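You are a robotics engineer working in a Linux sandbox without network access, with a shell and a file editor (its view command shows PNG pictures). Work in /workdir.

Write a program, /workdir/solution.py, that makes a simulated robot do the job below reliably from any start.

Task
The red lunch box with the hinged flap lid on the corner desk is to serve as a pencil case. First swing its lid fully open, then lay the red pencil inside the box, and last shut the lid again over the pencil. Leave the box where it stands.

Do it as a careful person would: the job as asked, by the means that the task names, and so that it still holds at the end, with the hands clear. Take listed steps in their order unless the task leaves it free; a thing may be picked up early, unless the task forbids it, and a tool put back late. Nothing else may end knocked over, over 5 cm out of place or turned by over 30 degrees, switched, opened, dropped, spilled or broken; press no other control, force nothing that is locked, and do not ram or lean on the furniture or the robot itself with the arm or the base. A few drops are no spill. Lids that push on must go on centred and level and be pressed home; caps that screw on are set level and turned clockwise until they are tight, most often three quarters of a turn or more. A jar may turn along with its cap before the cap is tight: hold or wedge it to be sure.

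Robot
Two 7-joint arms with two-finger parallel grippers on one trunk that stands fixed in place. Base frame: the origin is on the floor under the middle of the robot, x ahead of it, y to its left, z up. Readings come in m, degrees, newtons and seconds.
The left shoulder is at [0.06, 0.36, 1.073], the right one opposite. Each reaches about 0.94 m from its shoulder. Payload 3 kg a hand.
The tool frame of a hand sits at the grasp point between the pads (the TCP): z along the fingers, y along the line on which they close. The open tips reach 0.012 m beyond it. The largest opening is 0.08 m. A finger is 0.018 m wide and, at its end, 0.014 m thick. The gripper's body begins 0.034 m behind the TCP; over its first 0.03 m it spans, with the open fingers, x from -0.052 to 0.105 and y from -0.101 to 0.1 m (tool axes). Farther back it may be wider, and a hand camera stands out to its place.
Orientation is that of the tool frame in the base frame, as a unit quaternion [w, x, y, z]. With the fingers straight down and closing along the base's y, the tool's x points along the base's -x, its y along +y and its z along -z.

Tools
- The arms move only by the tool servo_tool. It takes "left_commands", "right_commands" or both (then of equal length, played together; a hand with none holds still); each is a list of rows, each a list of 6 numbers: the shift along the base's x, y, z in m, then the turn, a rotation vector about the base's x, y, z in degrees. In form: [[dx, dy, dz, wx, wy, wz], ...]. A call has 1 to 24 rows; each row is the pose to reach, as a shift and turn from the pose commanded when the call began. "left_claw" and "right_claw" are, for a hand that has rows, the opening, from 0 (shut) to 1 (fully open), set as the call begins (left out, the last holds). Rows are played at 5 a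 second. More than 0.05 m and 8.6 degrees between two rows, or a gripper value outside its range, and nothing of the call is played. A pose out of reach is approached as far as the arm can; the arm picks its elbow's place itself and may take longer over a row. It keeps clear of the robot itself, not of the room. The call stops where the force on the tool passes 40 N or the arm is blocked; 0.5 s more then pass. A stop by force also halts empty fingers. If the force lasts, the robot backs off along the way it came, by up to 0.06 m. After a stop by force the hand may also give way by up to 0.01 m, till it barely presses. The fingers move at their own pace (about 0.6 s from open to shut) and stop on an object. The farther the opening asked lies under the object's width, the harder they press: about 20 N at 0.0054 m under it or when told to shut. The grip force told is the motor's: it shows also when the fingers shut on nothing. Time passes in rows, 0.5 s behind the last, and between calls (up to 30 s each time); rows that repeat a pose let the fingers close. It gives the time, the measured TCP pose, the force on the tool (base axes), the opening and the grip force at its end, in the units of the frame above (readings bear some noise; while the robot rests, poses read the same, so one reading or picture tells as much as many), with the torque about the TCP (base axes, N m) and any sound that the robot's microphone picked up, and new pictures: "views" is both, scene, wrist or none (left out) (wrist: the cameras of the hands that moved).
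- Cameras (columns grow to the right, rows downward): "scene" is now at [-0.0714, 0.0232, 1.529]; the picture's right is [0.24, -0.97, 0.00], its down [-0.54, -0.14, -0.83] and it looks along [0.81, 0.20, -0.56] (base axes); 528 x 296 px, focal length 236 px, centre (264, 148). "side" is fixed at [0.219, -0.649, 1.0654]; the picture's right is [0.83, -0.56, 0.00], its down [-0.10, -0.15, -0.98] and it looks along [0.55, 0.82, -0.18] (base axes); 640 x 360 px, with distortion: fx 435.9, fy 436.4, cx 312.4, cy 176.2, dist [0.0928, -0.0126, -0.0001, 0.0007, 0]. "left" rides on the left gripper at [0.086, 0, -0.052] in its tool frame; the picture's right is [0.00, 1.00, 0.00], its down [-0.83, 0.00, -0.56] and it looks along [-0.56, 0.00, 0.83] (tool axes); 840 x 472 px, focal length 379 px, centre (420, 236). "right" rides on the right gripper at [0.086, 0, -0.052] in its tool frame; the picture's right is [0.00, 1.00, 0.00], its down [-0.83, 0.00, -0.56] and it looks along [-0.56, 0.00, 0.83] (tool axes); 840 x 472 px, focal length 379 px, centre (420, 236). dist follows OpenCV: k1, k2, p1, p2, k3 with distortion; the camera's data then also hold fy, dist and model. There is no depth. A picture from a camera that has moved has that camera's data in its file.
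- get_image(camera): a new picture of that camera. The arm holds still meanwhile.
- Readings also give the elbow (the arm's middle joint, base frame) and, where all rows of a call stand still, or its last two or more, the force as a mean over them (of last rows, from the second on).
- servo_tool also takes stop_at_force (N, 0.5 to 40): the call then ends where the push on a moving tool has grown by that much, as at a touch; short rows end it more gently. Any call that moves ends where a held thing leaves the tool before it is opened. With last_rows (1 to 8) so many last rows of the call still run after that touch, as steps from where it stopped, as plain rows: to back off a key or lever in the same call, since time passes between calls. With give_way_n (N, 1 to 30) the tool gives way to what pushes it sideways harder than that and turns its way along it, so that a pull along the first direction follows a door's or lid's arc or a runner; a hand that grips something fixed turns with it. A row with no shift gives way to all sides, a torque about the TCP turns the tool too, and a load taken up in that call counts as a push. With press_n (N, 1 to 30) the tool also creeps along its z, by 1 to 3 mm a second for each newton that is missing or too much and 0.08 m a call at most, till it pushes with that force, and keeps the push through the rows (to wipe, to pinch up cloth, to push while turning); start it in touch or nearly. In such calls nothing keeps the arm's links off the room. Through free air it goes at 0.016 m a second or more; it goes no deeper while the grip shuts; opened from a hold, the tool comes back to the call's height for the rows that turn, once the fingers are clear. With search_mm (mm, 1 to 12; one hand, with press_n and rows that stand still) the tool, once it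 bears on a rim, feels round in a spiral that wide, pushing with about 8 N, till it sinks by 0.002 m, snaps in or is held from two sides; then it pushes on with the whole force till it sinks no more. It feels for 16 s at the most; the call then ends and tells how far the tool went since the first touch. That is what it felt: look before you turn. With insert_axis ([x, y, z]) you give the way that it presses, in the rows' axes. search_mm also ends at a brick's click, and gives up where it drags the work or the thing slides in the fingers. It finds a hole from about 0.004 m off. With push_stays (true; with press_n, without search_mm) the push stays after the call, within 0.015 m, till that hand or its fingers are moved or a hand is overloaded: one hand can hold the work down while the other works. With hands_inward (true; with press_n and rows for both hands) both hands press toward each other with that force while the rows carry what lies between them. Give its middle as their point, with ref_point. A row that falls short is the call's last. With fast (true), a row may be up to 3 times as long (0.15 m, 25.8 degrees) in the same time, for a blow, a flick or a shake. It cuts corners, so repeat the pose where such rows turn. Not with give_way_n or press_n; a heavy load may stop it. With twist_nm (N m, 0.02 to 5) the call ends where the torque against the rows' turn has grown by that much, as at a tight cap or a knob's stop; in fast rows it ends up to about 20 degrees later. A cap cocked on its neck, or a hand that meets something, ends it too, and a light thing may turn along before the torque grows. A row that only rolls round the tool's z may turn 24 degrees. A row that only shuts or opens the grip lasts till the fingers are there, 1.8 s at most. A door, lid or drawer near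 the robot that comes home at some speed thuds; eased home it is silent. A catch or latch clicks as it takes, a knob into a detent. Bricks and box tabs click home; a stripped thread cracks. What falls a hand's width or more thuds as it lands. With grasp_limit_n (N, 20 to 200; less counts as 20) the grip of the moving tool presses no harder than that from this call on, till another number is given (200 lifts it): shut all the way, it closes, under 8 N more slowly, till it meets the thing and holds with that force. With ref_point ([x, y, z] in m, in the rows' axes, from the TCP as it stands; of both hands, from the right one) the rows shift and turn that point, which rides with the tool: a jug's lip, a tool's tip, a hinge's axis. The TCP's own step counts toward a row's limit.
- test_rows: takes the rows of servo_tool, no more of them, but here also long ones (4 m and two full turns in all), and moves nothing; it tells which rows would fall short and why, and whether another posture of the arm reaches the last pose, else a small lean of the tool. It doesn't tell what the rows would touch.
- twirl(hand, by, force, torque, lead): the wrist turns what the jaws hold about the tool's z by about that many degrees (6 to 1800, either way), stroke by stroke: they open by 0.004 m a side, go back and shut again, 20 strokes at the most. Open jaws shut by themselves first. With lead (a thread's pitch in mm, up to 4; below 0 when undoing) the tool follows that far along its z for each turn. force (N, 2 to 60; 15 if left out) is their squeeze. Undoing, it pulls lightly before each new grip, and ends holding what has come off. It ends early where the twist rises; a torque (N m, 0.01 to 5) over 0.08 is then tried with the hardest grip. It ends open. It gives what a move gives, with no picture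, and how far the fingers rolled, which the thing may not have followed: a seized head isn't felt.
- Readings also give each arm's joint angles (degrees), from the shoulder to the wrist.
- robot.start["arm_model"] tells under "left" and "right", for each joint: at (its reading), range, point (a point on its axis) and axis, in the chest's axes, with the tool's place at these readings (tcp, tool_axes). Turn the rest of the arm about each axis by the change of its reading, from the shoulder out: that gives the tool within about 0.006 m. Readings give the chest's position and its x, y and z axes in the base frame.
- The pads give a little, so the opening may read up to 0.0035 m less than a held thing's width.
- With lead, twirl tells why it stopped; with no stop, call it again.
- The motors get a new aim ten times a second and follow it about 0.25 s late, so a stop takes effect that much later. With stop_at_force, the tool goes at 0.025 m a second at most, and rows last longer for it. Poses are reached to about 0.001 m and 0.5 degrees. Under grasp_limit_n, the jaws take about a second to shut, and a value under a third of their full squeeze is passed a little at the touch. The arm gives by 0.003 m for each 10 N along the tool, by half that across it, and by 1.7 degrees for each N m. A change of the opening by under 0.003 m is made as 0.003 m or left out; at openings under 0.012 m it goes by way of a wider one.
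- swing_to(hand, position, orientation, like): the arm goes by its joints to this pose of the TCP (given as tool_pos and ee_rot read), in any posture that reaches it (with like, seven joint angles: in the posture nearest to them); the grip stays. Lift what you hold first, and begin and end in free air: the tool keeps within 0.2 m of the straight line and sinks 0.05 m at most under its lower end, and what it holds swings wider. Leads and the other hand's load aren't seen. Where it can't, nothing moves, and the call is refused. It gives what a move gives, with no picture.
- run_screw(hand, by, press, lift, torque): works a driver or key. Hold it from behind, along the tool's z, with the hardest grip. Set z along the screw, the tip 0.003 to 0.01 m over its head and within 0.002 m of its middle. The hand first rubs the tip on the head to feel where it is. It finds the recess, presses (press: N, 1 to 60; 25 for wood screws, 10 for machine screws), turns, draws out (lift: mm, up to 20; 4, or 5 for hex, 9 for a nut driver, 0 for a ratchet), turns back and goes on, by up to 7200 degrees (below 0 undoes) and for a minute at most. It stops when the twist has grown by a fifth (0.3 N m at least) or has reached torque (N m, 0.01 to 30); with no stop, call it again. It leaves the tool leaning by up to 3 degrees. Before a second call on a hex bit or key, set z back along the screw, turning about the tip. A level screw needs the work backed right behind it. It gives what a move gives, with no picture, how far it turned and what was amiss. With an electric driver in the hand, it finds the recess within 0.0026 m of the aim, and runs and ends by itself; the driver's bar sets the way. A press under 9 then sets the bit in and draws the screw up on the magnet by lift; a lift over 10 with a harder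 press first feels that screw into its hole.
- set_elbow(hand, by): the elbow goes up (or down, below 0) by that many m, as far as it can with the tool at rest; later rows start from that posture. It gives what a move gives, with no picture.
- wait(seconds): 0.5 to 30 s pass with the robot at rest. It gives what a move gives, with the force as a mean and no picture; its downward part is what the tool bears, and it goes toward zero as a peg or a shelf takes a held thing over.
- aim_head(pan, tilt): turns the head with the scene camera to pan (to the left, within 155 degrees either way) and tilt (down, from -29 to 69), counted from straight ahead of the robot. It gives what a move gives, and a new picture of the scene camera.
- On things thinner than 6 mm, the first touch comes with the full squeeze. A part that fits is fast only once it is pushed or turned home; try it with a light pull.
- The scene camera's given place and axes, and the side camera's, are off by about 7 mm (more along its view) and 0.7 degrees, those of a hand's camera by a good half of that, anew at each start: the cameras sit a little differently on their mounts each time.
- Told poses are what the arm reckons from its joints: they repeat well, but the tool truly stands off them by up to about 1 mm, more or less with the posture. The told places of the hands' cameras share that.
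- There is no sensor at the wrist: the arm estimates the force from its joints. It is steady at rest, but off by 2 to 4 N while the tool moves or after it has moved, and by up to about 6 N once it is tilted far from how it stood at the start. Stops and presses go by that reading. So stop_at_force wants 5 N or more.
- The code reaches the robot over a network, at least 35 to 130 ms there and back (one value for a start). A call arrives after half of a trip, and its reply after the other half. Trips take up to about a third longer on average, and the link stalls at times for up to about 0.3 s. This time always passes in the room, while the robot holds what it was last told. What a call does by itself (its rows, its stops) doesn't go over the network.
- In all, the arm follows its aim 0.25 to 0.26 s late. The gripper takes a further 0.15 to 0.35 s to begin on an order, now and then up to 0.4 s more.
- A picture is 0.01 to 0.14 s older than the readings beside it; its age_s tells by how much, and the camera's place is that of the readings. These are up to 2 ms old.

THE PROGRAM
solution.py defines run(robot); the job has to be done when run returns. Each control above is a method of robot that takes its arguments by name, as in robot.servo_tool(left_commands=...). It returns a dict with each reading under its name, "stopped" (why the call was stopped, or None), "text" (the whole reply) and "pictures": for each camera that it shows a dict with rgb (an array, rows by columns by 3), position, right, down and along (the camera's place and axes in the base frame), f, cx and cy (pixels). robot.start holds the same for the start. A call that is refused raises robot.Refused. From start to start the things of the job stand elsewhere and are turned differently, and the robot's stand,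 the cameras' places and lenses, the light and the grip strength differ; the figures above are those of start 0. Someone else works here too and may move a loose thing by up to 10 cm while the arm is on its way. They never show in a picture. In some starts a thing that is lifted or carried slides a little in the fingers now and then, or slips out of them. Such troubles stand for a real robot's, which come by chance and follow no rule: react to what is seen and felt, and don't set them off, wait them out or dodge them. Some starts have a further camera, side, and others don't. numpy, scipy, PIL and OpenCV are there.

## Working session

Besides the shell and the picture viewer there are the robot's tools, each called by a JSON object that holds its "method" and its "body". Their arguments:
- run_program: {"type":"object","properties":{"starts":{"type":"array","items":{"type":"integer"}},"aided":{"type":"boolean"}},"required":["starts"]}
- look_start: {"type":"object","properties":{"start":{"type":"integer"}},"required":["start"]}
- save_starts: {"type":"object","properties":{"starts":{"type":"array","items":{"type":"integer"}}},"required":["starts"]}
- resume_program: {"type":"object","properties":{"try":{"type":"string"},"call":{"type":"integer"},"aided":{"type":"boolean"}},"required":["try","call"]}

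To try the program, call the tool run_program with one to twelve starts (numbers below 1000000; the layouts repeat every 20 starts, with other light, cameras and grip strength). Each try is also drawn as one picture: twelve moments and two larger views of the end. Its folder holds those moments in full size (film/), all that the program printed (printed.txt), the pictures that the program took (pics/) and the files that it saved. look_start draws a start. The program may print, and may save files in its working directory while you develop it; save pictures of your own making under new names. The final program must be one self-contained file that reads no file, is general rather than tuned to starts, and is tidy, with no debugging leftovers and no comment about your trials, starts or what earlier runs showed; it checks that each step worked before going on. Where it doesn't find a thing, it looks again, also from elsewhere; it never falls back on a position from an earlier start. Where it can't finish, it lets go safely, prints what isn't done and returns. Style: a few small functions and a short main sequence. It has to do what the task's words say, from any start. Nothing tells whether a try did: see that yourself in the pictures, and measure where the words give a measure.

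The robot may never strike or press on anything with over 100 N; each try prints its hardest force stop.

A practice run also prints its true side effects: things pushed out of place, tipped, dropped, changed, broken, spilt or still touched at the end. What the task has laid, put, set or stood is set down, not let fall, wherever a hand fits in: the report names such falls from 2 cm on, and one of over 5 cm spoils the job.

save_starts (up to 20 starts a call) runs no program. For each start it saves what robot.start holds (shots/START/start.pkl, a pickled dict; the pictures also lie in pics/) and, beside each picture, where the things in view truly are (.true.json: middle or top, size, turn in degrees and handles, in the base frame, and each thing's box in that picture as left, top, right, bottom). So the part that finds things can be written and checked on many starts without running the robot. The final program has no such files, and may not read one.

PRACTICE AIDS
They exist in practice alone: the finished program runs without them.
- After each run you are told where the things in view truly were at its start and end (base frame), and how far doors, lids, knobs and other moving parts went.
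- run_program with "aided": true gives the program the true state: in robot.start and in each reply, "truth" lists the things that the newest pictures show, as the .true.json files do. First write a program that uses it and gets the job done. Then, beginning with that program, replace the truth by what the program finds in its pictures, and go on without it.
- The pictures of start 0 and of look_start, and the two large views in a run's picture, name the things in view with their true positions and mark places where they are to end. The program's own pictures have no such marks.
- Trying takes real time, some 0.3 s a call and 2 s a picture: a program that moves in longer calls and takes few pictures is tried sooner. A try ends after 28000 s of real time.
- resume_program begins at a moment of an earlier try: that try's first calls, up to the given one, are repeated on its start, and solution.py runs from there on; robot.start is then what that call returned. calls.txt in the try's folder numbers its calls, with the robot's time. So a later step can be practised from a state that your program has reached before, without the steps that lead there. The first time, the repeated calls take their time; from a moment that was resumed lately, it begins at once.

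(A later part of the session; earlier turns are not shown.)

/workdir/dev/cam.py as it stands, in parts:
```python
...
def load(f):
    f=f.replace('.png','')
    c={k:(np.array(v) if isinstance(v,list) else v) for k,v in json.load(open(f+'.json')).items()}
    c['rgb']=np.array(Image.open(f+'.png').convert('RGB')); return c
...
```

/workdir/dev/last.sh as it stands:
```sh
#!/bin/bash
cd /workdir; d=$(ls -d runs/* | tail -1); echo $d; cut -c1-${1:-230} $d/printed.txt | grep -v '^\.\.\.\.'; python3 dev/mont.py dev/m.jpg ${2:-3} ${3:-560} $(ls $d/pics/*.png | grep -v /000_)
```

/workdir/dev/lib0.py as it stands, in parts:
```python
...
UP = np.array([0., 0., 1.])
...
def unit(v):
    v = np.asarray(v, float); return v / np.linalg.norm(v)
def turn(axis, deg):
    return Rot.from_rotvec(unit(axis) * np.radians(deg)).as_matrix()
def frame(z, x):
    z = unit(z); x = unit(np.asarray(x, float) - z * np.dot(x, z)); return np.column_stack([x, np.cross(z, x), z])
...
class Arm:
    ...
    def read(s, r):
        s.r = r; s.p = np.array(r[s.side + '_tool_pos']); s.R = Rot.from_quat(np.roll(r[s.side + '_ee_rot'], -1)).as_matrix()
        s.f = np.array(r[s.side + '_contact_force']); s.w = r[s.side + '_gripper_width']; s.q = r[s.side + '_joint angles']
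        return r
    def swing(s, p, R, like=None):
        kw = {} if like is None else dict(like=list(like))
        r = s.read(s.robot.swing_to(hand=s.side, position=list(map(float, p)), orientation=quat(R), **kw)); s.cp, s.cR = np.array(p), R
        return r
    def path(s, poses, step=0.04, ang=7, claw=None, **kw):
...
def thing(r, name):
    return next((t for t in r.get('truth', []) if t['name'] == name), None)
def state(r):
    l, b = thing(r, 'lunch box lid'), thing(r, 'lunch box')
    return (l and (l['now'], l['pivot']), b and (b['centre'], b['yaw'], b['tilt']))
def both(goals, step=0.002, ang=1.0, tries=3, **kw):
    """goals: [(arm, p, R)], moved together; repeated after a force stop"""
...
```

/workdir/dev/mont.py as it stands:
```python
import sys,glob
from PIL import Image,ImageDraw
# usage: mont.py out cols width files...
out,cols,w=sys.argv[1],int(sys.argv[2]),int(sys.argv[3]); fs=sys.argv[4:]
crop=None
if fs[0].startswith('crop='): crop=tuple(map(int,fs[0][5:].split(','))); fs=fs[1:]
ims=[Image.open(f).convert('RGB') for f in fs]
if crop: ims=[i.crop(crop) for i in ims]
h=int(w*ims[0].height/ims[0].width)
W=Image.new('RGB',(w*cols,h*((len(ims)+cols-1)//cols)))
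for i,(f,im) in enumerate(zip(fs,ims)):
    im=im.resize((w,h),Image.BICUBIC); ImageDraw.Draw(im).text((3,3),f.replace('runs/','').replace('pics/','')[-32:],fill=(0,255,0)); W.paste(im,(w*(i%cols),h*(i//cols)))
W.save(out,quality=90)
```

```bash
cd /workdir; cat > dev/e30.py <<'EOF'
np.set_printoptions(suppress=True, linewidth=200)
def run(robot):
    L, A = Arm(robot, 'left'), Arm(robot, 'right')
    lid = thing(robot.start, 'lunch box lid')
    piv = np.array(lid['pivot']); h = np.array(lid['handles'][0]); n = unit((h - piv) * [1, 1, 0]); a = -np.cross(UP, n)
    B = np.array([n, a, UP]); ax = np.cross(n, UP)
    def zt(deg): return -a * np.sin(np.radians(deg)) - UP * np.cos(np.radians(deg))
    def say(t, r):
        L.read(r); A.read(r); s = state(r)
        print(t, 'Lf', np.round(B @ L.f, 1), 'edge', np.round(B @ (L.p + L.R @ e - piv) * 1000, 1), 'Rf', np.round(B @ A.f, 1), 'T', np.round(B @ np.array(r['right_wrist_torque']), 2), 'Rp', np.round(B @ (A.p - piv) * 1000, 1), 'w', A.w, s[0] and s[0][0], s[1] and s[1][1:], s[0] and B @ (s[0][1] - piv) * 1000 // 1, [l for l in r['text'].split('\n') if 'click' in l or 'thud' in l or 'reach' in l or 'short' in l])
    Rq = turn(np.cross(UP, -n), 18) @ frame(zt(32), -n)
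    e = min((np.array([x, y, .012]) for x in (.009, -.009) for y in (.014, -.014)), key=lambda v: a @ Rq @ v)
    R0 = frame(zt(8), n)
    p0 = h + n * .0075 - a * .004; p0[2] = .7738
    A.go(p0 + n * .015 + UP * .1, R0)
    A.go(p0 + n * .015, R0, step=.02)
    say('at', A.go(p0, R0, step=.003))
    q = piv + n * .100 + a * .107; q[2] = .767
    L.go(L.p * [1, 1, 0] + [-.1, 0, .98], claw=0)
    L.swing(q + a * .07 + UP * .1, Rq)
    L.go(q - Rq @ e + a * .02, step=.02)
    say('near', L.go(q - Rq @ e, step=.005))
    say('squeeze', A.path([(p0, R0)] * 3, claw=0.05 / .08, grasp_limit_n=200))
    def pose(d):
        T = turn(ax, d); return piv + T @ (p0 - piv) + brace, T @ R0
    def go(d, **kw): return both([(L, q - Rq @ e, Rq), (A, *pose(d))], **kw)
    f0 = L.f @ a; brace = 0 * a; u = -a + .35 * n
    q = q - a * .004
    while L.f @ a - f0 < 20 and A.w > .052:
        q = q + u * .003; brace = brace - u * .002; say('press', go(0))
    q = q - UP * .005; say('down', go(0))
    for d in (1, 2, 3, 4, 5, 6, 7, 8, 10):
        if A.w < .052: break
        if d < 4: q = q - UP * .001
        r = go(d); say('open %s' % d, r)
        if state(A.r)[1] and state(A.r)[1][2] > 5: break
    robot.get_image(camera='right'); robot.get_image(camera='left')
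    print('.' * 1500)
EOF
cat dev/lib0.py dev/e30.py > solution.py
```

```text
(no output)
```

{"method": "run_program", "body": {"starts": [19], "aided": true}}

```text
start 19: the program ran to its end; ended at 34 s after 25 calls; force stops 0; side effects: lunch box is still touched; lunch box lid is still touched; picture: runs/032_start19/film.png
truly, at the start (base frame, m): lunch box lid middle [0.695, -0.105, 0.797], turned to -0.0 degrees (shut 0.0, open 105.0); pencil middle [0.551, 0.116, 0.734], turned -130.0 degrees; fleece wrap middle [0.77, -0.461, 0.79], its own corners [[1.067, -0.541, 0.765], [0.585, -0.187, 0.658], [0.689, -0.447, 0.42], [0.968, -0.583, 0.594]], 17% lying open; mug cover middle [0.865, 0.179, 0.834], turned 0.0 degrees; lunch box middle [0.698, -0.105, 0.752], turned -91.0 degrees; circuit sketch middle [0.607, 0.164, 0.73], its own corners [[0.499, 0.182, 0.73], [0.581, 0.058, 0.73], [0.714, 0.146, 0.73], [0.633, 0.27, 0.73]], 100% lying open; timing sketch middle [0.662, -0.068, 0.73], its own corners [[0.641, -0.221, 0.73], [0.791, -0.152, 0.73], [0.682, 0.084, 0.73], [0.532, 0.015, 0.731]], 100% lying open; mug middle [0.847, 0.182, 0.773], turned 170.0 degrees; memory card box middle [0.719, 0.331, 0.741], turned 20.0 degrees; silver first monitor middle [0.975, 0.389, 1.245], turned to 0.0 degrees (shut 0.0, open 25.0); test wire middle [0.834, 0.184, 0.731]; coaster middle [0.719, 0.331, 0.732], turned 0.0 degrees; pen middle [0.871, -0.2, 0.734], turned 0.0 degrees
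truly, at the end (base frame, m): lunch box lid middle [0.704, -0.107, 0.809], turned to 8.0 degrees (shut 0.0, open 105.0); pencil middle [0.551, 0.116, 0.734], turned -130.0 degrees; lunch box top [0.702, -0.108, 0.736], turned -94.0 degrees; timing sketch middle [0.663, -0.069, 0.73], its own corners [[0.641, -0.221, 0.73], [0.791, -0.153, 0.73], [0.684, 0.084, 0.73], [0.534, 0.016, 0.731]], 100% lying open; lunch box middle [0.702, -0.108, 0.753], turned -94.0 degrees; circuit sketch middle [0.607, 0.164, 0.73], its own corners [[0.499, 0.182, 0.73], [0.581, 0.058, 0.73], [0.714, 0.146, 0.73], [0.633, 0.27, 0.73]], 100% lying open; test wire middle [0.834, 0.184, 0.731]; mug middle [0.847, 0.182, 0.773], turned 170.0 degrees; mug cover middle [0.865, 0.179, 0.834], turned 0.0 degrees; pen middle [0.871, -0.2, 0.734], turned 0.0 degrees; memory card box middle [0.719, 0.331, 0.741], turned 20.0 degrees; coaster middle [0.719, 0.331, 0.732], turned 0.0 degrees; fleece wrap middle [0.77, -0.461, 0.79], its own corners [[1.067, -0.541, 0.765], [0.585, -0.187, 0.658], [0.689, -0.447, 0.42], [0.968, -0.583, 0.594]], 17% lying open
truly, parts that move: lunch box lid turns from 0 (shut) to 105 (open) degrees: -0 at the start, -0 to 8 on the way, 8 at the end; silver first monitor turns from 0 (shut) to 25 (open) degrees: 0 at the start, 0 to 0 on the way, 0 at the end
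85 0.1 (-94.0, 1) [-5. -6.  1.] []
open 4 Lf [-5.7 24.1 13.6] edge [ 96.3 100.2  -8.4] Rf [  4.2 -21.7  -9.1] T [ 0.8  -0.35 -0.59] Rp [148.4  -6.3   2.2] w 0.0585 0.1 (-94.0, 2) [-5. -6.  1.] []
open 5 Lf [-5.5 23.5 14.1] edge [96.4 99.8 -8. ] Rf [  6.9 -23.   -7.4] T [ 1.03 -0.5  -0.5 ] Rp [148.6  -6.3   4.3] w 0.0585 0.1 (-94.0, 3) [-5. -7.  2.] []
open 6 Lf [-8.5 23.5  8.1] edge [ 95.9 100.9 -11.1] Rf [  8.9 -23.1   1.1] T [ 0.55 -0.14 -0.22] Rp [147.5  -5.5  10.6] w 0.0579 5.4 (-94.0, 0) [-5. -6.  0.] []
open 7 Lf [-8.2 23.4  8.2] edge [ 96.1 100.8 -11.1] Rf [  7.5 -24.1   0.6] T [ 0.59 -0.14 -0.42] Rp [147.6  -5.6  13.6] w 0.0579 6.5 (-94.0, 0) [-5. -6.  0.] []
open 8 Lf [-8.4 23.2  8.1] edge [ 96.  101.  -11.2] Rf [  8.4 -24.5   1.9] T [ 0.61 -0.04 -0.18] Rp [147.1  -5.6  16.7] w 0.0579 7.6 (-94.0, 0) [-5. -6.  0.] []
open 10 Lf [-8.2 23.6  8.4] edge [ 96.  100.7 -10.6] Rf [  9.2 -22.7  -3. ] T [ 0.85 -0.37 -0.33] Rp [146.8  -5.6  19.1] w 0.0576 8.0 (-94.0, 1) [-5. -6.  0.] []
.........................................................................................................................................................................................................................................................................................................................................................................................................................................................................................................................................................................................................................................................................................................................................................................................................................................................................................................................................................................................................................................................................................................................................................................................................................................................................................................................................................................................................................................................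...................................................................................................
```

```bash
cd /workdir; dev/last.sh | head -24
```

```text
runs/032_start19
at Lf [-0.3  0.  -0.2] edge [138.7 272.5 329.5] Rf [ 1.5  0.3 -0.6] T [ 0.05 -0.05 -0.12] Rp [150.9  -3.9  -1.8] w 0.0801 -0.0 (-92.0, 0) [-2. -1.  0.] []
near Lf [-1.6  1.7 -0.4] edge [100.1 107.4  -7.9] Rf [ 1.3  1.  -0.4] T [ 0.02 -0.2  -0.16] Rp [151.   -3.8  -1.6] w 0.0801 -0.0 (-92.0, 0) [-2. -1.  0.] []
squeeze Lf [-1.6  1.7 -0.3] edge [100.1 107.3  -7.8] Rf [ 1.2  0.8 -0.5] T [ 0.34 -0.08 -0.25] Rp [150.5  -4.2  -1.3] w 0.0597 -0.0 (-93.0, 1) [-3. -1.  0.] []
press Lf [-3.3  8.3 -0.9] edge [ 99.4 103.6  -7.9] Rf [ 3.5 -4.5  0.8] T [ 0.29 -0.18 -0.03] Rp [149.8  -5.1  -1.8] w 0.0594 -0.0 (-93.0, 1) [-3. -3.  0.] []
press Lf [-4.8 12.4 -0.9] edge [ 99.1 103.   -8.1] Rf [  5.  -10.1   0.5] T [ 0.3  -0.26 -0.3 ] Rp [149.6  -5.3  -2.1] w 0.0591 -0.0 (-93.0, 0) [-4. -3.  0.] []
press Lf [-6.2 16.4 -1.3] edge [ 98.6 102.6  -8.2] Rf [  6.1 -14.2   1.9] T [ 0.17 -0.06 -0.22] Rp [149.3  -5.4  -2.3] w 0.0591 -0.0 (-93.0, 0) [-4. -3.  0.] []
press Lf [-8.2 21.5 -1.5] edge [ 97.7 102.3  -8.6] Rf [  8.9 -19.1   3.4] T [ 0.08 -0.25 -0.16] Rp [148.7  -5.3  -2.6] w 0.0591 -0.0 (-93.0, 0) [-5. -4.  0.] []
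press Lf [-9.7 25.4 -2.6] edge [ 97.4 102.   -8.5] Rf [  9.2 -24.    0.3] T [-0.05 -0.13 -0.35] Rp [148.2  -5.4  -2.8] w 0.0588 -0.0 (-93.0, 0) [-5. -4.  0.] []
down Lf [-8.7 26.1  6.4] edge [ 96.7 101.2  -9.5] Rf [  8.8 -24.3   1.6] T [ 0.4  -0.12 -0.35] Rp [147.7  -5.6  -3.3] w 0.0585 -0.0 (-93.0, 0) [-5. -4.  0.] []
open 1 Lf [-6.4 25.   8.4] edge [ 96.7 100.9  -9.5] Rf [  5.8 -22.5  -3.6] T [ 0.33 -0.26 -0.46] Rp [147.9  -5.8  -2.8] w 0.0585 0.0 (-94.0, 0) [-5. -5.  0.] []
open 2 Lf [-5.6 24.9 11. ] edge [ 96.7 100.2  -9.3] Rf [  4.9 -21.9  -7.2] T [ 0.61 -0.35 -0.42] Rp [148.   -6.4  -2.2] w 0.0585 0.1 (-94.0, 1) [-5. -5.  0.] []
open 3 Lf [-6.9 24.3 11.7] edge [96.5 99.7 -9. ] Rf [  7.  -23.5  -7. ] T [ 0.71 -0.42 -0.61] Rp [148.4  -6.9   0.1] w 0.0585 0.1 (-94.0, 1) [-5. -6.  1.] []
open 4 Lf [-5.7 24.1 13.6] edge [ 96.3 100.2  -8.4] Rf [  4.2 -21.7  -9.1] T [ 0.8  -0.35 -0.59] Rp [148.4  -6.3   2.2] w 0.0585 0.1 (-94.0, 2) [-5. -6.  1.] []
open 5 Lf [-5.5 23.5 14.1] edge [96.4 99.8 -8. ] Rf [  6.9 -23.   -7.4] T [ 1.03 -0.5  -0.5 ] Rp [148.6  -6.3   4.3] w 0.0585 0.1 (-94.0, 3) [-5. -7.  2.] []
open 6 Lf [-8.5 23.5  8.1] edge [ 95.9 100.9 -11.1] Rf [  8.9 -23.1   1.1] T [ 0.55 -0.14 -0.22] Rp [147.5  -5.5  10.6] w 0.0579 5.4 (-94.0, 0) [-5. -6.  0.] []
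open 7 Lf [-8.2 23.4  8.2] edge [ 96.1 100.8 -11.1] Rf [  7.5 -24.1   0.6] T [ 0.59 -0.14 -0.42] Rp [147.6  -5.6  13.6] w 0.0579 6.5 (-94.0, 0) [-5. -6.  0.] []
open 8 Lf [-8.4 23.2  8.1] edge [ 96.  101.  -11.2] Rf [  8.4 -24.5   1.9] T [ 0.61 -0.04 -0.18] Rp [147.1  -5.6  16.7] w 0.0579 7.6 (-94.0, 0) [-5. -6.  0.] []
open 10 Lf [-8.2 23.6  8.4] edge [ 96.  100.7 -10.6] Rf [  9.2 -22.7  -3. ] T [ 0.85 -0.37 -0.33] Rp [146.8  -5.6  19.1] w 0.0576 8.0 (-94.0, 1) [-5. -6.  0.] []
```

```bash
cd /workdir; python3 - <<'EOF'
s=open('dev/e30.py').read()
i=s.index("    for d in (1, 2, 3")
s=s[:i]+'''    for d in (1, 2, 3, 4, 5, 6):
        if d < 4: q = q - UP * .001
        r = go(d)
    say('open', r)
    q = piv + n * .100 + a * .106; q[2] = .767; brace = 0 * a
    say('ease', go(6))
    L.go(L.cp + a * .06); L.go(L.cp + a * .06 + UP * .1)
    say('30', A.path([pose(d) for d in range(8, 31, 4)]))
    say('45', A.path([pose(d) for d in (34, 38, 42, 45)]))
    robot.get_image(camera='left')
    say('let', A.path([pose(45)] * 3, claw=1))
    p, R = pose(45)
    say('off', A.go(p + R[:, 0] * .03 + a * .003, step=.005))
    say('wait', robot.wait(seconds=3))
    robot.get_image(camera='right'); robot.get_image(camera='scene')
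    print('.' * 1500)
'''
s=s.replace("say('press', go(0))","go(0)")
open('dev/e31.py','w').write(s)
EOF
cat dev/lib0.py dev/e31.py > solution.py
```

```text
(no output)
```

{"method": "run_program", "body": {"starts": [19], "aided": true}}

```text
start 19: the program ran to its end; ended at 49 s after 32 calls; force stops 1, the hardest at 40 N; side effects: none; picture: runs/033_start19/film.png
truly, at the start (base frame, m): lunch box lid middle [0.695, -0.105, 0.797], turned to -0.0 degrees (shut 0.0, open 105.0); pencil middle [0.551, 0.116, 0.734], turned -130.0 degrees; fleece wrap middle [0.77, -0.461, 0.79], its own corners [[1.067, -0.541, 0.765], [0.585, -0.187, 0.658], [0.689, -0.447, 0.42], [0.968, -0.583, 0.594]], 17% lying open; mug cover middle [0.865, 0.179, 0.834], turned 0.0 degrees; lunch box middle [0.698, -0.105, 0.752], turned -91.0 degrees; circuit sketch middle [0.607, 0.164, 0.73], its own corners [[0.499, 0.182, 0.73], [0.581, 0.058, 0.73], [0.714, 0.146, 0.73], [0.633, 0.27, 0.73]], 100% lying open; timing sketch middle [0.662, -0.068, 0.73], its own corners [[0.641, -0.221, 0.73], [0.791, -0.152, 0.73], [0.682, 0.084, 0.73], [0.532, 0.015, 0.731]], 100% lying open; mug middle [0.847, 0.182, 0.773], turned 170.0 degrees; memory card box middle [0.719, 0.331, 0.741], turned 20.0 degrees; silver first monitor middle [0.975, 0.389, 1.245], turned to 0.0 degrees (shut 0.0, open 25.0); test wire middle [0.834, 0.184, 0.731]; coaster middle [0.719, 0.331, 0.732], turned 0.0 degrees; pen middle [0.871, -0.2, 0.734], turned 0.0 degrees
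truly, at the end (base frame, m): lunch box lid middle [0.702, -0.1, 0.801], turned to 2.6 degrees (shut 0.0, open 105.0); pencil middle [0.551, 0.116, 0.734], turned -130.0 degrees; circuit sketch middle [0.607, 0.164, 0.73], its own corners [[0.499, 0.182, 0.73], [0.581, 0.058, 0.73], [0.714, 0.146, 0.73], [0.633, 0.27, 0.73]], 100% lying open; lunch box middle [0.703, -0.1, 0.752], turned -94.0 degrees; timing sketch middle [0.664, -0.068, 0.73], its own corners [[0.644, -0.221, 0.73], [0.794, -0.15, 0.73], [0.683, 0.085, 0.73], [0.534, 0.015, 0.731]], 100% lying open; mug cover middle [0.865, 0.179, 0.834], turned 0.0 degrees; test wire middle [0.834, 0.184, 0.731]; mug middle [0.847, 0.182, 0.773], turned 170.0 degrees; memory card box middle [0.719, 0.331, 0.741], turned 20.0 degrees; coaster middle [0.719, 0.331, 0.732], turned 0.0 degrees; pen middle [0.871, -0.2, 0.734], turned 0.0 degrees; fleece wrap middle [0.77, -0.461, 0.79], its own corners [[1.067, -0.541, 0.765], [0.585, -0.187, 0.658], [0.689, -0.447, 0.42], [0.968, -0.583, 0.594]], 17% lying open
truly, parts that move: lunch box lid turns from 0 (shut) to 105 (open) degrees: -0 at the start, -0 to 42.1 on the way, 2.6 at the end; silver first monitor turns from 0 (shut) to 25 (open) degrees: 0 at the start, 0 to 0 on the way, 0 at the end
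e [101.3 220.1  84.7] Rf [-0.4 -0.7 -3.9] T [ 0.    0.44 -0.15] Rp [113.6  -3.1  99.3] w 0.0552 42.1 (-95.0, 1) [-5.  0.  3.] ['right hand out of reach, approached as far as the arm can: row 4 (row 4: the arm is stretched; short by 0.008 m and 3.0 degrees)']
   !! None ['right hand out of reach, approached as far as the arm can: row 1 (row 1: the arm is stretched; short by 0.009 m and 3.0 degrees)']
let Lf [-0.8  0.4  0. ] edge [101.4 220.   84.8] Rf [ 0.1 -1.1 -2.2] T [ 0.12  0.19 -0.02] Rp [113.1  -3.1  99.3] w 0.0801 2.6 (-94.0, 0) [-5.  1.  0.] ['right hand out of reach, approached as far as the arm can: row 1 (row 1: the arm is stretched; short by 0.009 m and 3.0 degrees)']
off Lf [-0.8  0.2  0.3] edge [101.4 219.9  84.8] Rf [ 2.3  0.9 -1.4] T [ 0.1   0.03 -0.1 ] Rp [128.7  -0.6 126.6] w 0.0801 2.6 (-94.0, 0) [-5.  1.  0.] []
wait Lf [-0.9  0.2  0.1] edge [101.3 219.9  84.7] Rf [ 2.2  0.9 -1.5] T [ 0.1   0.04 -0.11] Rp [128.7  -0.6 126.6] w 0.0801 2.6 (-94.0, 0) [-5.  1.  0.] []
.........................................................................................................................................................................................................................................................................................................................................................................................................................................................................................................................................................................................................................................................................................................................................................................................................................................................................................................................................................................................................................................................................................................................................................................................................................................................................................................................................................................................................................................................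...................................................................................................
```

```bash
cd /workdir; dev/last.sh | head -24
```

```text
runs/033_start19
at Lf [-0.6 -0.1  0.1] edge [138.5 272.5 329.4] Rf [ 1.5  0.6 -0.9] T [ 0.06 -0.05 -0.14] Rp [150.8  -4.   -1.3] w 0.0801 -0.0 (-93.0, 0) [-3. -2.  0.] []
near Lf [-2.2  1.6 -0.3] edge [100.3 107.2  -7.7] Rf [ 1.1  0.5 -0.6] T [ 0.05 -0.07 -0.24] Rp [150.6  -4.1  -1.6] w 0.0801 -0.0 (-93.0, 0) [-3. -2.  0.] []
squeeze Lf [-2.2  1.6 -0.3] edge [100.3 107.2  -7.5] Rf [ 0.8 -0.6 -0.8] T [ 0.25 -0.18 -0.18] Rp [150.6  -4.3  -1.7] w 0.0597 -0.0 (-93.0, 0) [-3. -2.  0.] []
   !! stopped in row 3 (left hand): the force on the tool passed i
down Lf [-9.4 28.3  6.3] edge [ 96.9 100.7  -9.9] Rf [  8.3 -27.3   2.4] T [ 0.67 -0.27 -0.34] Rp [148.7  -6.   -4.5] w 0.0573 -0.0 (-94.0, 0) [-5. -5.  0.] []
open Lf [-9.6 28.1 10. ] edge [ 96.8 100.5 -10.5] Rf [ 11.1 -27.7   0.9] T [ 0.96 -0.14 -0.47] Rp [148.4  -6.3  10.7] w 0.0567 5.8 (-94.0, 0) [-4. -6.  0.] []
ease Lf [-1.9  4.6 -0.1] edge [100.2 105.8  -7.6] Rf [ 1.9 -3.9 -0.1] T [ 0.46 -0.25 -0.45] Rp [150.4  -5.1  13.3] w 0.0567 6.4 (-94.0, 1) [-2. -3.  2.] []
   !! stopped in row 3 (left hand): the arm was blocked; the commanded pose  []
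30 Lf [-0.3  0.1  0.8] edge [101.3 219.9  84.8] Rf [ 0.1  2.1 -1.8] T [ 0.13  0.21 -0.01] Rp [134.   -2.3  68.7] w 0.0552 28.3 (-95.0, 2) [-4.  0.  3.] []
   !! None ['right hand out of reach, approached as far as the arm can: row 4 (row 4: the arm is stretched; short by 0.008 m and 3.0 degrees)']
45 Lf [-1.   0.5  0.6] edge [101.3 220.1  84.7] Rf [-0.4 -0.7 -3.9] T [ 0.    0.44 -0.15] Rp [113.6  -3.1  99.3] w 0.0552 42.1 (-95.0, 1) [-5.  0.  3.] ['right hand out of reach, approached as far as the arm can: row 4 (row 4: the
   !! None ['right hand out of reach, approached as far as the arm can: row 1 (row 1: the arm is stretched; short by 0.009 m and 3.0 degrees)']
let Lf [-0.8  0.4  0. ] edge [101.4 220.   84.8] Rf [ 0.1 -1.1 -2.2] T [ 0.12  0.19 -0.02] Rp [113.1  -3.1  99.3] w 0.0801 2.6 (-94.0, 0) [-5.  1.  0.] ['right hand out of reach, approached as far as the arm can: row 1 (row 1: the
off Lf [-0.8  0.2  0.3] edge [101.4 219.9  84.8] Rf [ 2.3  0.9 -1.4] T [ 0.1   0.03 -0.1 ] Rp [128.7  -0.6 126.6] w 0.0801 2.6 (-94.0, 0) [-5.  1.  0.] []
wait Lf [-0.9  0.2  0.1] edge [101.3 219.9  84.7] Rf [ 2.2  0.9 -1.5] T [ 0.1   0.04 -0.11] Rp [128.7  -0.6 126.6] w 0.0801 2.6 (-94.0, 0) [-5.  1.  0.] []
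```

```bash
cd /workdir; cat dev/summ.py | head -20; python3 - <<'EOF'
import pickle, json, glob, numpy as np
np.set_printoptions(suppress=True, precision=3, linewidth=200)
s=pickle.load(open('shots/0/start.pkl','rb'))
print(json.dumps(s['arm_model']['left']))
print(json.dumps(s['arm_model']['right'])[:400])
for k in range(20):
    T={}
    for f in glob.glob(f'shots/{k}/pics/*.true.json'):
        for t in json.load(open(f))['things']: T.setdefault(t['name'],t)
    s=pickle.load(open(f'shots/{k}/start.pkl','rb'))
    m=T.get('silver first monitor'); M=np.array(m['handles'][0][:2]) if m else None
    l=T['lunch box lid']; n=np.array(l['handles'][0])-l['pivot']; c=np.array(T['lunch box']['centre'][:2]) if 'lunch box' in T else np.array(l['centre'][:2])
    p=T.get('pencil'); 
    print(k,'mon',M,'box',c,'rel',c-M,'n %4.0f'%np.degrees(np.arctan2(n[1],n[0])),'pencil',p and np.array(p['centre'][:2]),p and np.array(p['centre'][:2])-M,p and p['yaw'],'L',np.array(s['left_tool_pos']),'R',np.array(s['right_tool_pos']))
EOF
```

```text
import json,glob,sys,numpy as np,pickle
def truth(s):
    T={}
    for f in sorted(glob.glob(f'/workdir/shots/{s}/pics/*.true.json')):
        for t in json.load(open(f))['things']:
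            T.setdefault(t['name'],t).setdefault('cams',[]).append(f.split('000_')[1][:2])
    return T
if __name__=='__main__':
  for s in range(int(sys.argv[1]),int(sys.argv[2])):
    T=truth(s)
    l=T['lunch box lid'];p=T['pencil']
    st=pickle.load(open(f'shots/{s}/start.pkl','rb'))
    h=np.array(l['handles'][0])-l['pivot']
    print(s,'lid',l['centre'],'h',l['handles'][0],'piv',l['pivot'],'dir %.0f len %.3f'%(np.degrees(np.arctan2(h[1],h[0])),np.hypot(*h[:2])),l['shut_open'],l['cams'])
    print('    pen',p['centre'],p['size'],p['yaw'],p['foot_top_z'],p['cams'],'L',st['left_tool_pos'],'R',st['right_tool_pos'],st['chest position'])
    print('    ',[(k,v['centre'][:2]) for k,v in T.items() if k not in('lunch box lid','pencil')])
{"at": [16.73, -2.46, 5.45, 115.98, 0.27, 66.44, 22.11], "range": [[-164.0, 164.0], [-99.0, 99.0], [-164.0, 164.0], [6.0, 174.0], [-164.0, 164.0], [-33.0, 179.0], [-209.0, 119.0]], "point": [[0.06, 0.36, 0.0], [0.06, 0.36, 0.0], [0.047, 0.3639, 0.3157], [0.1233, 0.3328, 0.3192], [0.48, 0.1877, 0.2415], [0.48, 0.1877, 0.2415], [0.5616, 0.1546, 0.1346]], "axis": [[0.0, 0.0, -1.0], [0.2879, 0.9577, 0.0], [0.0411, -0.0123, -0.9991], [0.3775, 0.926, 0.0041], [-0.8496, 0.3446, 0.3993], [0.3757, 0.9267, -0.0002], [-0.0002, 0.0004, 1.0]], "slides": [false, false, false, false, false, false, false], "tcp": [0.5616, 0.1546, 0.0346], "tool_axes": [[-1.0, -0.0006, -0.0002], [-0.0006, 1.0, -0.0004], [0.0002, -0.0004, -1.0]]}
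{"at": [7.54, -19.11, 6.25, 130.99, 2.19, 68.03, 12.61], "range": [[-164.0, 164.0], [-99.0, 99.0], [-164.0, 164.0], [6.0, 174.0], [-164.0, 164.0], [-33.0, 179.0], [-209.0, 119.0]], "point": [[0.06, -0.36, 0.0], [0.06, -0.36, 0.0], [-0.0425, -0.3736, 0.2986], [0.0331, -0.3545, 0.3254], [0.41, -0.2668, 0.2582], [0.41, -0.2668, 0.2582], [0.4959, -0.2476, 0.1512]], "axis": [[0.0, 0.0, 1.0], [-0.1313, Traceback (most recent call last):
  File "<stdin>", line 14, in <module>
TypeError: unsupported operand type(s) for -: 'float' and 'NoneType'
```

```bash
cd /workdir; ls; ls dev; cat dev/lib0.py; cat dev/e31.py; cat dev/summ.py; cat dev/cam.py
```

```text
dev
pics
runs
shots
solution.py
start0
cam.py
e1.py
e10.py
e11.py
e12.py
e13.py
e14.py
e15.py
e16.py
e17.py
e18.py
e19.py
e2.py
e20.py
e21.py
e22.py
e23.py
e24.py
e25.py
e26.py
e27.py
e28.py
e29.py
e3.py
e30.py
e31.py
e4.py
e5.py
e6.py
e7.py
e8.py
e9.py
last.sh
lib0.py
m.jpg
mont.py
scenes.png
sides.jpg
summ.py
t.py
import numpy as np, cv2, pickle
from scipy.spatial.transform import Rotation as Rot
UP = np.array([0., 0., 1.])
CAM_AT = np.array([0.086, 0, -0.052])
CAM_AXES = np.array([[0, 1, 0], [-0.8273, 0, -0.5618], [-0.5618, 0, 0.8273]]).T
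def unit(v):
    v = np.asarray(v, float); return v / np.linalg.norm(v)
def turn(axis, deg):
    return Rot.from_rotvec(unit(axis) * np.radians(deg)).as_matrix()
def frame(z, x):
    z = unit(z); x = unit(np.asarray(x, float) - z * np.dot(x, z)); return np.column_stack([x, np.cross(z, x), z])
def quat(R):
    return np.roll(Rot.from_matrix(R).as_quat(), 1).tolist()
def cam_pose(eye, target, down):
    a = unit(np.asarray(target) - eye); d = unit(np.asarray(down, float) - a * np.dot(down, a))
    R = np.column_stack([np.cross(d, a), d, a]) @ CAM_AXES.T
    R = Rot.from_matrix(R).as_matrix()
    return np.asarray(eye) - R @ CAM_AT, R
class Arm:
    def __init__(s, robot, side):
        s.robot, s.side = robot, side; s.read(robot.start); s.cp, s.cR = s.p, s.R
    def read(s, r):
        s.r = r; s.p = np.array(r[s.side + '_tool_pos']); s.R = Rot.from_quat(np.roll(r[s.side + '_ee_rot'], -1)).as_matrix()
        s.f = np.array(r[s.side + '_contact_force']); s.w = r[s.side + '_gripper_width']; s.q = r[s.side + '_joint angles']
        return r
    def swing(s, p, R, like=None):
        kw = {} if like is None else dict(like=list(like))
        r = s.read(s.robot.swing_to(hand=s.side, position=list(map(float, p)), orientation=quat(R), **kw)); s.cp, s.cR = np.array(p), R
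        return r
    def path(s, poses, step=0.04, ang=7, claw=None, **kw):
        pts = []; p0, R0 = s.cp, s.cR
        for p, R in poses:
            p = np.asarray(p, float); w = Rot.from_matrix(R @ R0.T).as_rotvec()
            n = max(1, int(np.ceil(max(np.linalg.norm(p - p0) / step, np.degrees(np.linalg.norm(w)) / ang))))
            pts += [(p0 + (p - p0) * k / n, Rot.from_rotvec(w * k / n).as_matrix() @ R0) for k in range(1, n + 1)]
            p0, R0 = p, R
        for i in range(0, len(pts), 24):
            ch = pts[i:i + 24]
            rows = [np.r_[p - s.cp, Rot.from_matrix(R @ s.cR.T).as_rotvec(degrees=True)].tolist() for p, R in ch]
            a = {s.side + '_commands': rows, **kw}
            if claw is not None: a[s.side + '_claw'] = claw
            r = s.read(s.robot.servo_tool(**a))
            if r['stopped'] or 'out of reach' in r['text']:
                print('   !!', str(r['stopped'])[:70], [l for l in r['text'].split('\n') if 'reach' in l])
                s.cp, s.cR = s.p, s.R; return r
            s.cp, s.cR = ch[-1]
        return r
    def go(s, p, R=None, **kw):
        return s.path([(p, s.cR if R is None else R)], **kw)
    def say(s, tag):
        print(tag, 't', s.r['t'], 'p', s.p, 'err', np.round((s.p - s.cp) * 1000, 1), 'f', s.f, 'w', s.w, 'stop', s.r['stopped'], [l for l in s.r['text'].split('\n') if 'sound' in l or 'hear' in l or 'micro' in l], state(s.r))
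def thing(r, name):
    return next((t for t in r.get('truth', []) if t['name'] == name), None)
def state(r):
    l, b = thing(r, 'lunch box lid'), thing(r, 'lunch box')
    return (l and (l['now'], l['pivot']), b and (b['centre'], b['yaw'], b['tilt']))
def both(goals, step=0.002, ang=1.0, tries=3, **kw):
    """goals: [(arm, p, R)], moved together; repeated after a force stop"""
    for k in range(tries):
        n = 1
        for s, p, R in goals:
            n = max(n, int(np.ceil(max(np.linalg.norm(p - s.cp) / step, np.degrees(Rot.from_matrix(R @ s.cR.T).magnitude()) / ang))))
        n = min(n, 24); a = dict(kw)
        for s, p, R in goals:
            d = np.r_[p - s.cp, Rot.from_matrix(R @ s.cR.T).as_rotvec(degrees=True)]
            a[s.side + '_commands'] = [(d * i / n).tolist() for i in range(1, n + 1)]
        r = goals[0][0].robot.servo_tool(**a)
        bad = r['stopped'] or 'out of reach' in r['text']
        for s, p, R in goals:
            s.read(r); s.cp, s.cR = (s.p, s.R) if bad else (p, R)
        if not bad: break
        print('   !!', str(r['stopped'])[:60])
    return r
np.set_printoptions(suppress=True, linewidth=200)
def run(robot):
    L, A = Arm(robot, 'left'), Arm(robot, 'right')
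    lid = thing(robot.start, 'lunch box lid')
    piv = np.array(lid['pivot']); h = np.array(lid['handles'][0]); n = unit((h - piv) * [1, 1, 0]); a = -np.cross(UP, n)
    B = np.array([n, a, UP]); ax = np.cross(n, UP)
    def zt(deg): return -a * np.sin(np.radians(deg)) - UP * np.cos(np.radians(deg))
    def say(t, r):
        L.read(r); A.read(r); s = state(r)
        print(t, 'Lf', np.round(B @ L.f, 1), 'edge', np.round(B @ (L.p + L.R @ e - piv) * 1000, 1), 'Rf', np.round(B @ A.f, 1), 'T', np.round(B @ np.array(r['right_wrist_torque']), 2), 'Rp', np.round(B @ (A.p - piv) * 1000, 1), 'w', A.w, s[0] and s[0][0], s[1] and s[1][1:], s[0] and B @ (s[0][1] - piv) * 1000 // 1, [l for l in r['text'].split('\n') if 'click' in l or 'thud' in l or 'reach' in l or 'short' in l])
    Rq = turn(np.cross(UP, -n), 18) @ frame(zt(32), -n)
    e = min((np.array([x, y, .012]) for x in (.009, -.009) for y in (.014, -.014)), key=lambda v: a @ Rq @ v)
    R0 = frame(zt(8), n)
    p0 = h + n * .0075 - a * .004; p0[2] = .7738
    A.go(p0 + n * .015 + UP * .1, R0)
    A.go(p0 + n * .015, R0, step=.02)
    say('at', A.go(p0, R0, step=.003))
    q = piv + n * .100 + a * .107; q[2] = .767
    L.go(L.p * [1, 1, 0] + [-.1, 0, .98], claw=0)
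    L.swing(q + a * .07 + UP * .1, Rq)
    L.go(q - Rq @ e + a * .02, step=.02)
    say('near', L.go(q - Rq @ e, step=.005))
    say('squeeze', A.path([(p0, R0)] * 3, claw=0.05 / .08, grasp_limit_n=200))
    def pose(d):
        T = turn(ax, d); return piv + T @ (p0 - piv) + brace, T @ R0
    def go(d, **kw): return both([(L, q - Rq @ e, Rq), (A, *pose(d))], **kw)
    f0 = L.f @ a; brace = 0 * a; u = -a + .35 * n
    q = q - a * .004
    while L.f @ a - f0 < 20 and A.w > .052:
        q = q + u * .003; brace = brace - u * .002; go(0)
    q = q - UP * .005; say('down', go(0))
    for d in (1, 2, 3, 4, 5, 6):
        if d < 4: q = q - UP * .001
        r = go(d)
    say('open', r)
    q = piv + n * .100 + a * .106; q[2] = .767; brace = 0 * a
    say('ease', go(6))
    L.go(L.cp + a * .06); L.go(L.cp + a * .06 + UP * .1)
    say('30', A.path([pose(d) for d in range(8, 31, 4)]))
    say('45', A.path([pose(d) for d in (34, 38, 42, 45)]))
    robot.get_image(camera='left')
    say('let', A.path([pose(45)] * 3, claw=1))
    p, R = pose(45)
    say('off', A.go(p + R[:, 0] * .03 + a * .003, step=.005))
    say('wait', robot.wait(seconds=3))
    robot.get_image(camera='right'); robot.get_image(camera='scene')
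    print('.' * 1500)
import json,glob,sys,numpy as np,pickle
def truth(s):
    T={}
    for f in sorted(glob.glob(f'/workdir/shots/{s}/pics/*.true.json')):
        for t in json.load(open(f))['things']:
            T.setdefault(t['name'],t).setdefault('cams',[]).append(f.split('000_')[1][:2])
    return T
if __name__=='__main__':
  for s in range(int(sys.argv[1]),int(sys.argv[2])):
    T=truth(s)
    l=T['lunch box lid'];p=T['pencil']
    st=pickle.load(open(f'shots/{s}/start.pkl','rb'))
    h=np.array(l['handles'][0])-l['pivot']
    print(s,'lid',l['centre'],'h',l['handles'][0],'piv',l['pivot'],'dir %.0f len %.3f'%(np.degrees(np.arctan2(h[1],h[0])),np.hypot(*h[:2])),l['shut_open'],l['cams'])
    print('    pen',p['centre'],p['size'],p['yaw'],p['foot_top_z'],p['cams'],'L',st['left_tool_pos'],'R',st['right_tool_pos'],st['chest position'])
    print('    ',[(k,v['centre'][:2]) for k,v in T.items() if k not in('lunch box lid','pencil')])
import json,numpy as np
from PIL import Image
def load(f):
    f=f.replace('.png','')
    c={k:(np.array(v) if isinstance(v,list) else v) for k,v in json.load(open(f+'.json')).items()}
    c['rgb']=np.array(Image.open(f+'.png').convert('RGB')); return c
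def proj(c,P):
    d=np.asarray(P)-c['position']; z=d@c['along']
    return np.stack([c['cx']+c['f']*(d@c['right'])/z,c['cy']+c['f']*(d@c['down'])/z],-1)
def ray(c,u,v): return c['along']+c['right']*(u-c['cx'])/c['f']+c['down']*(v-c['cy'])/c['f']
```

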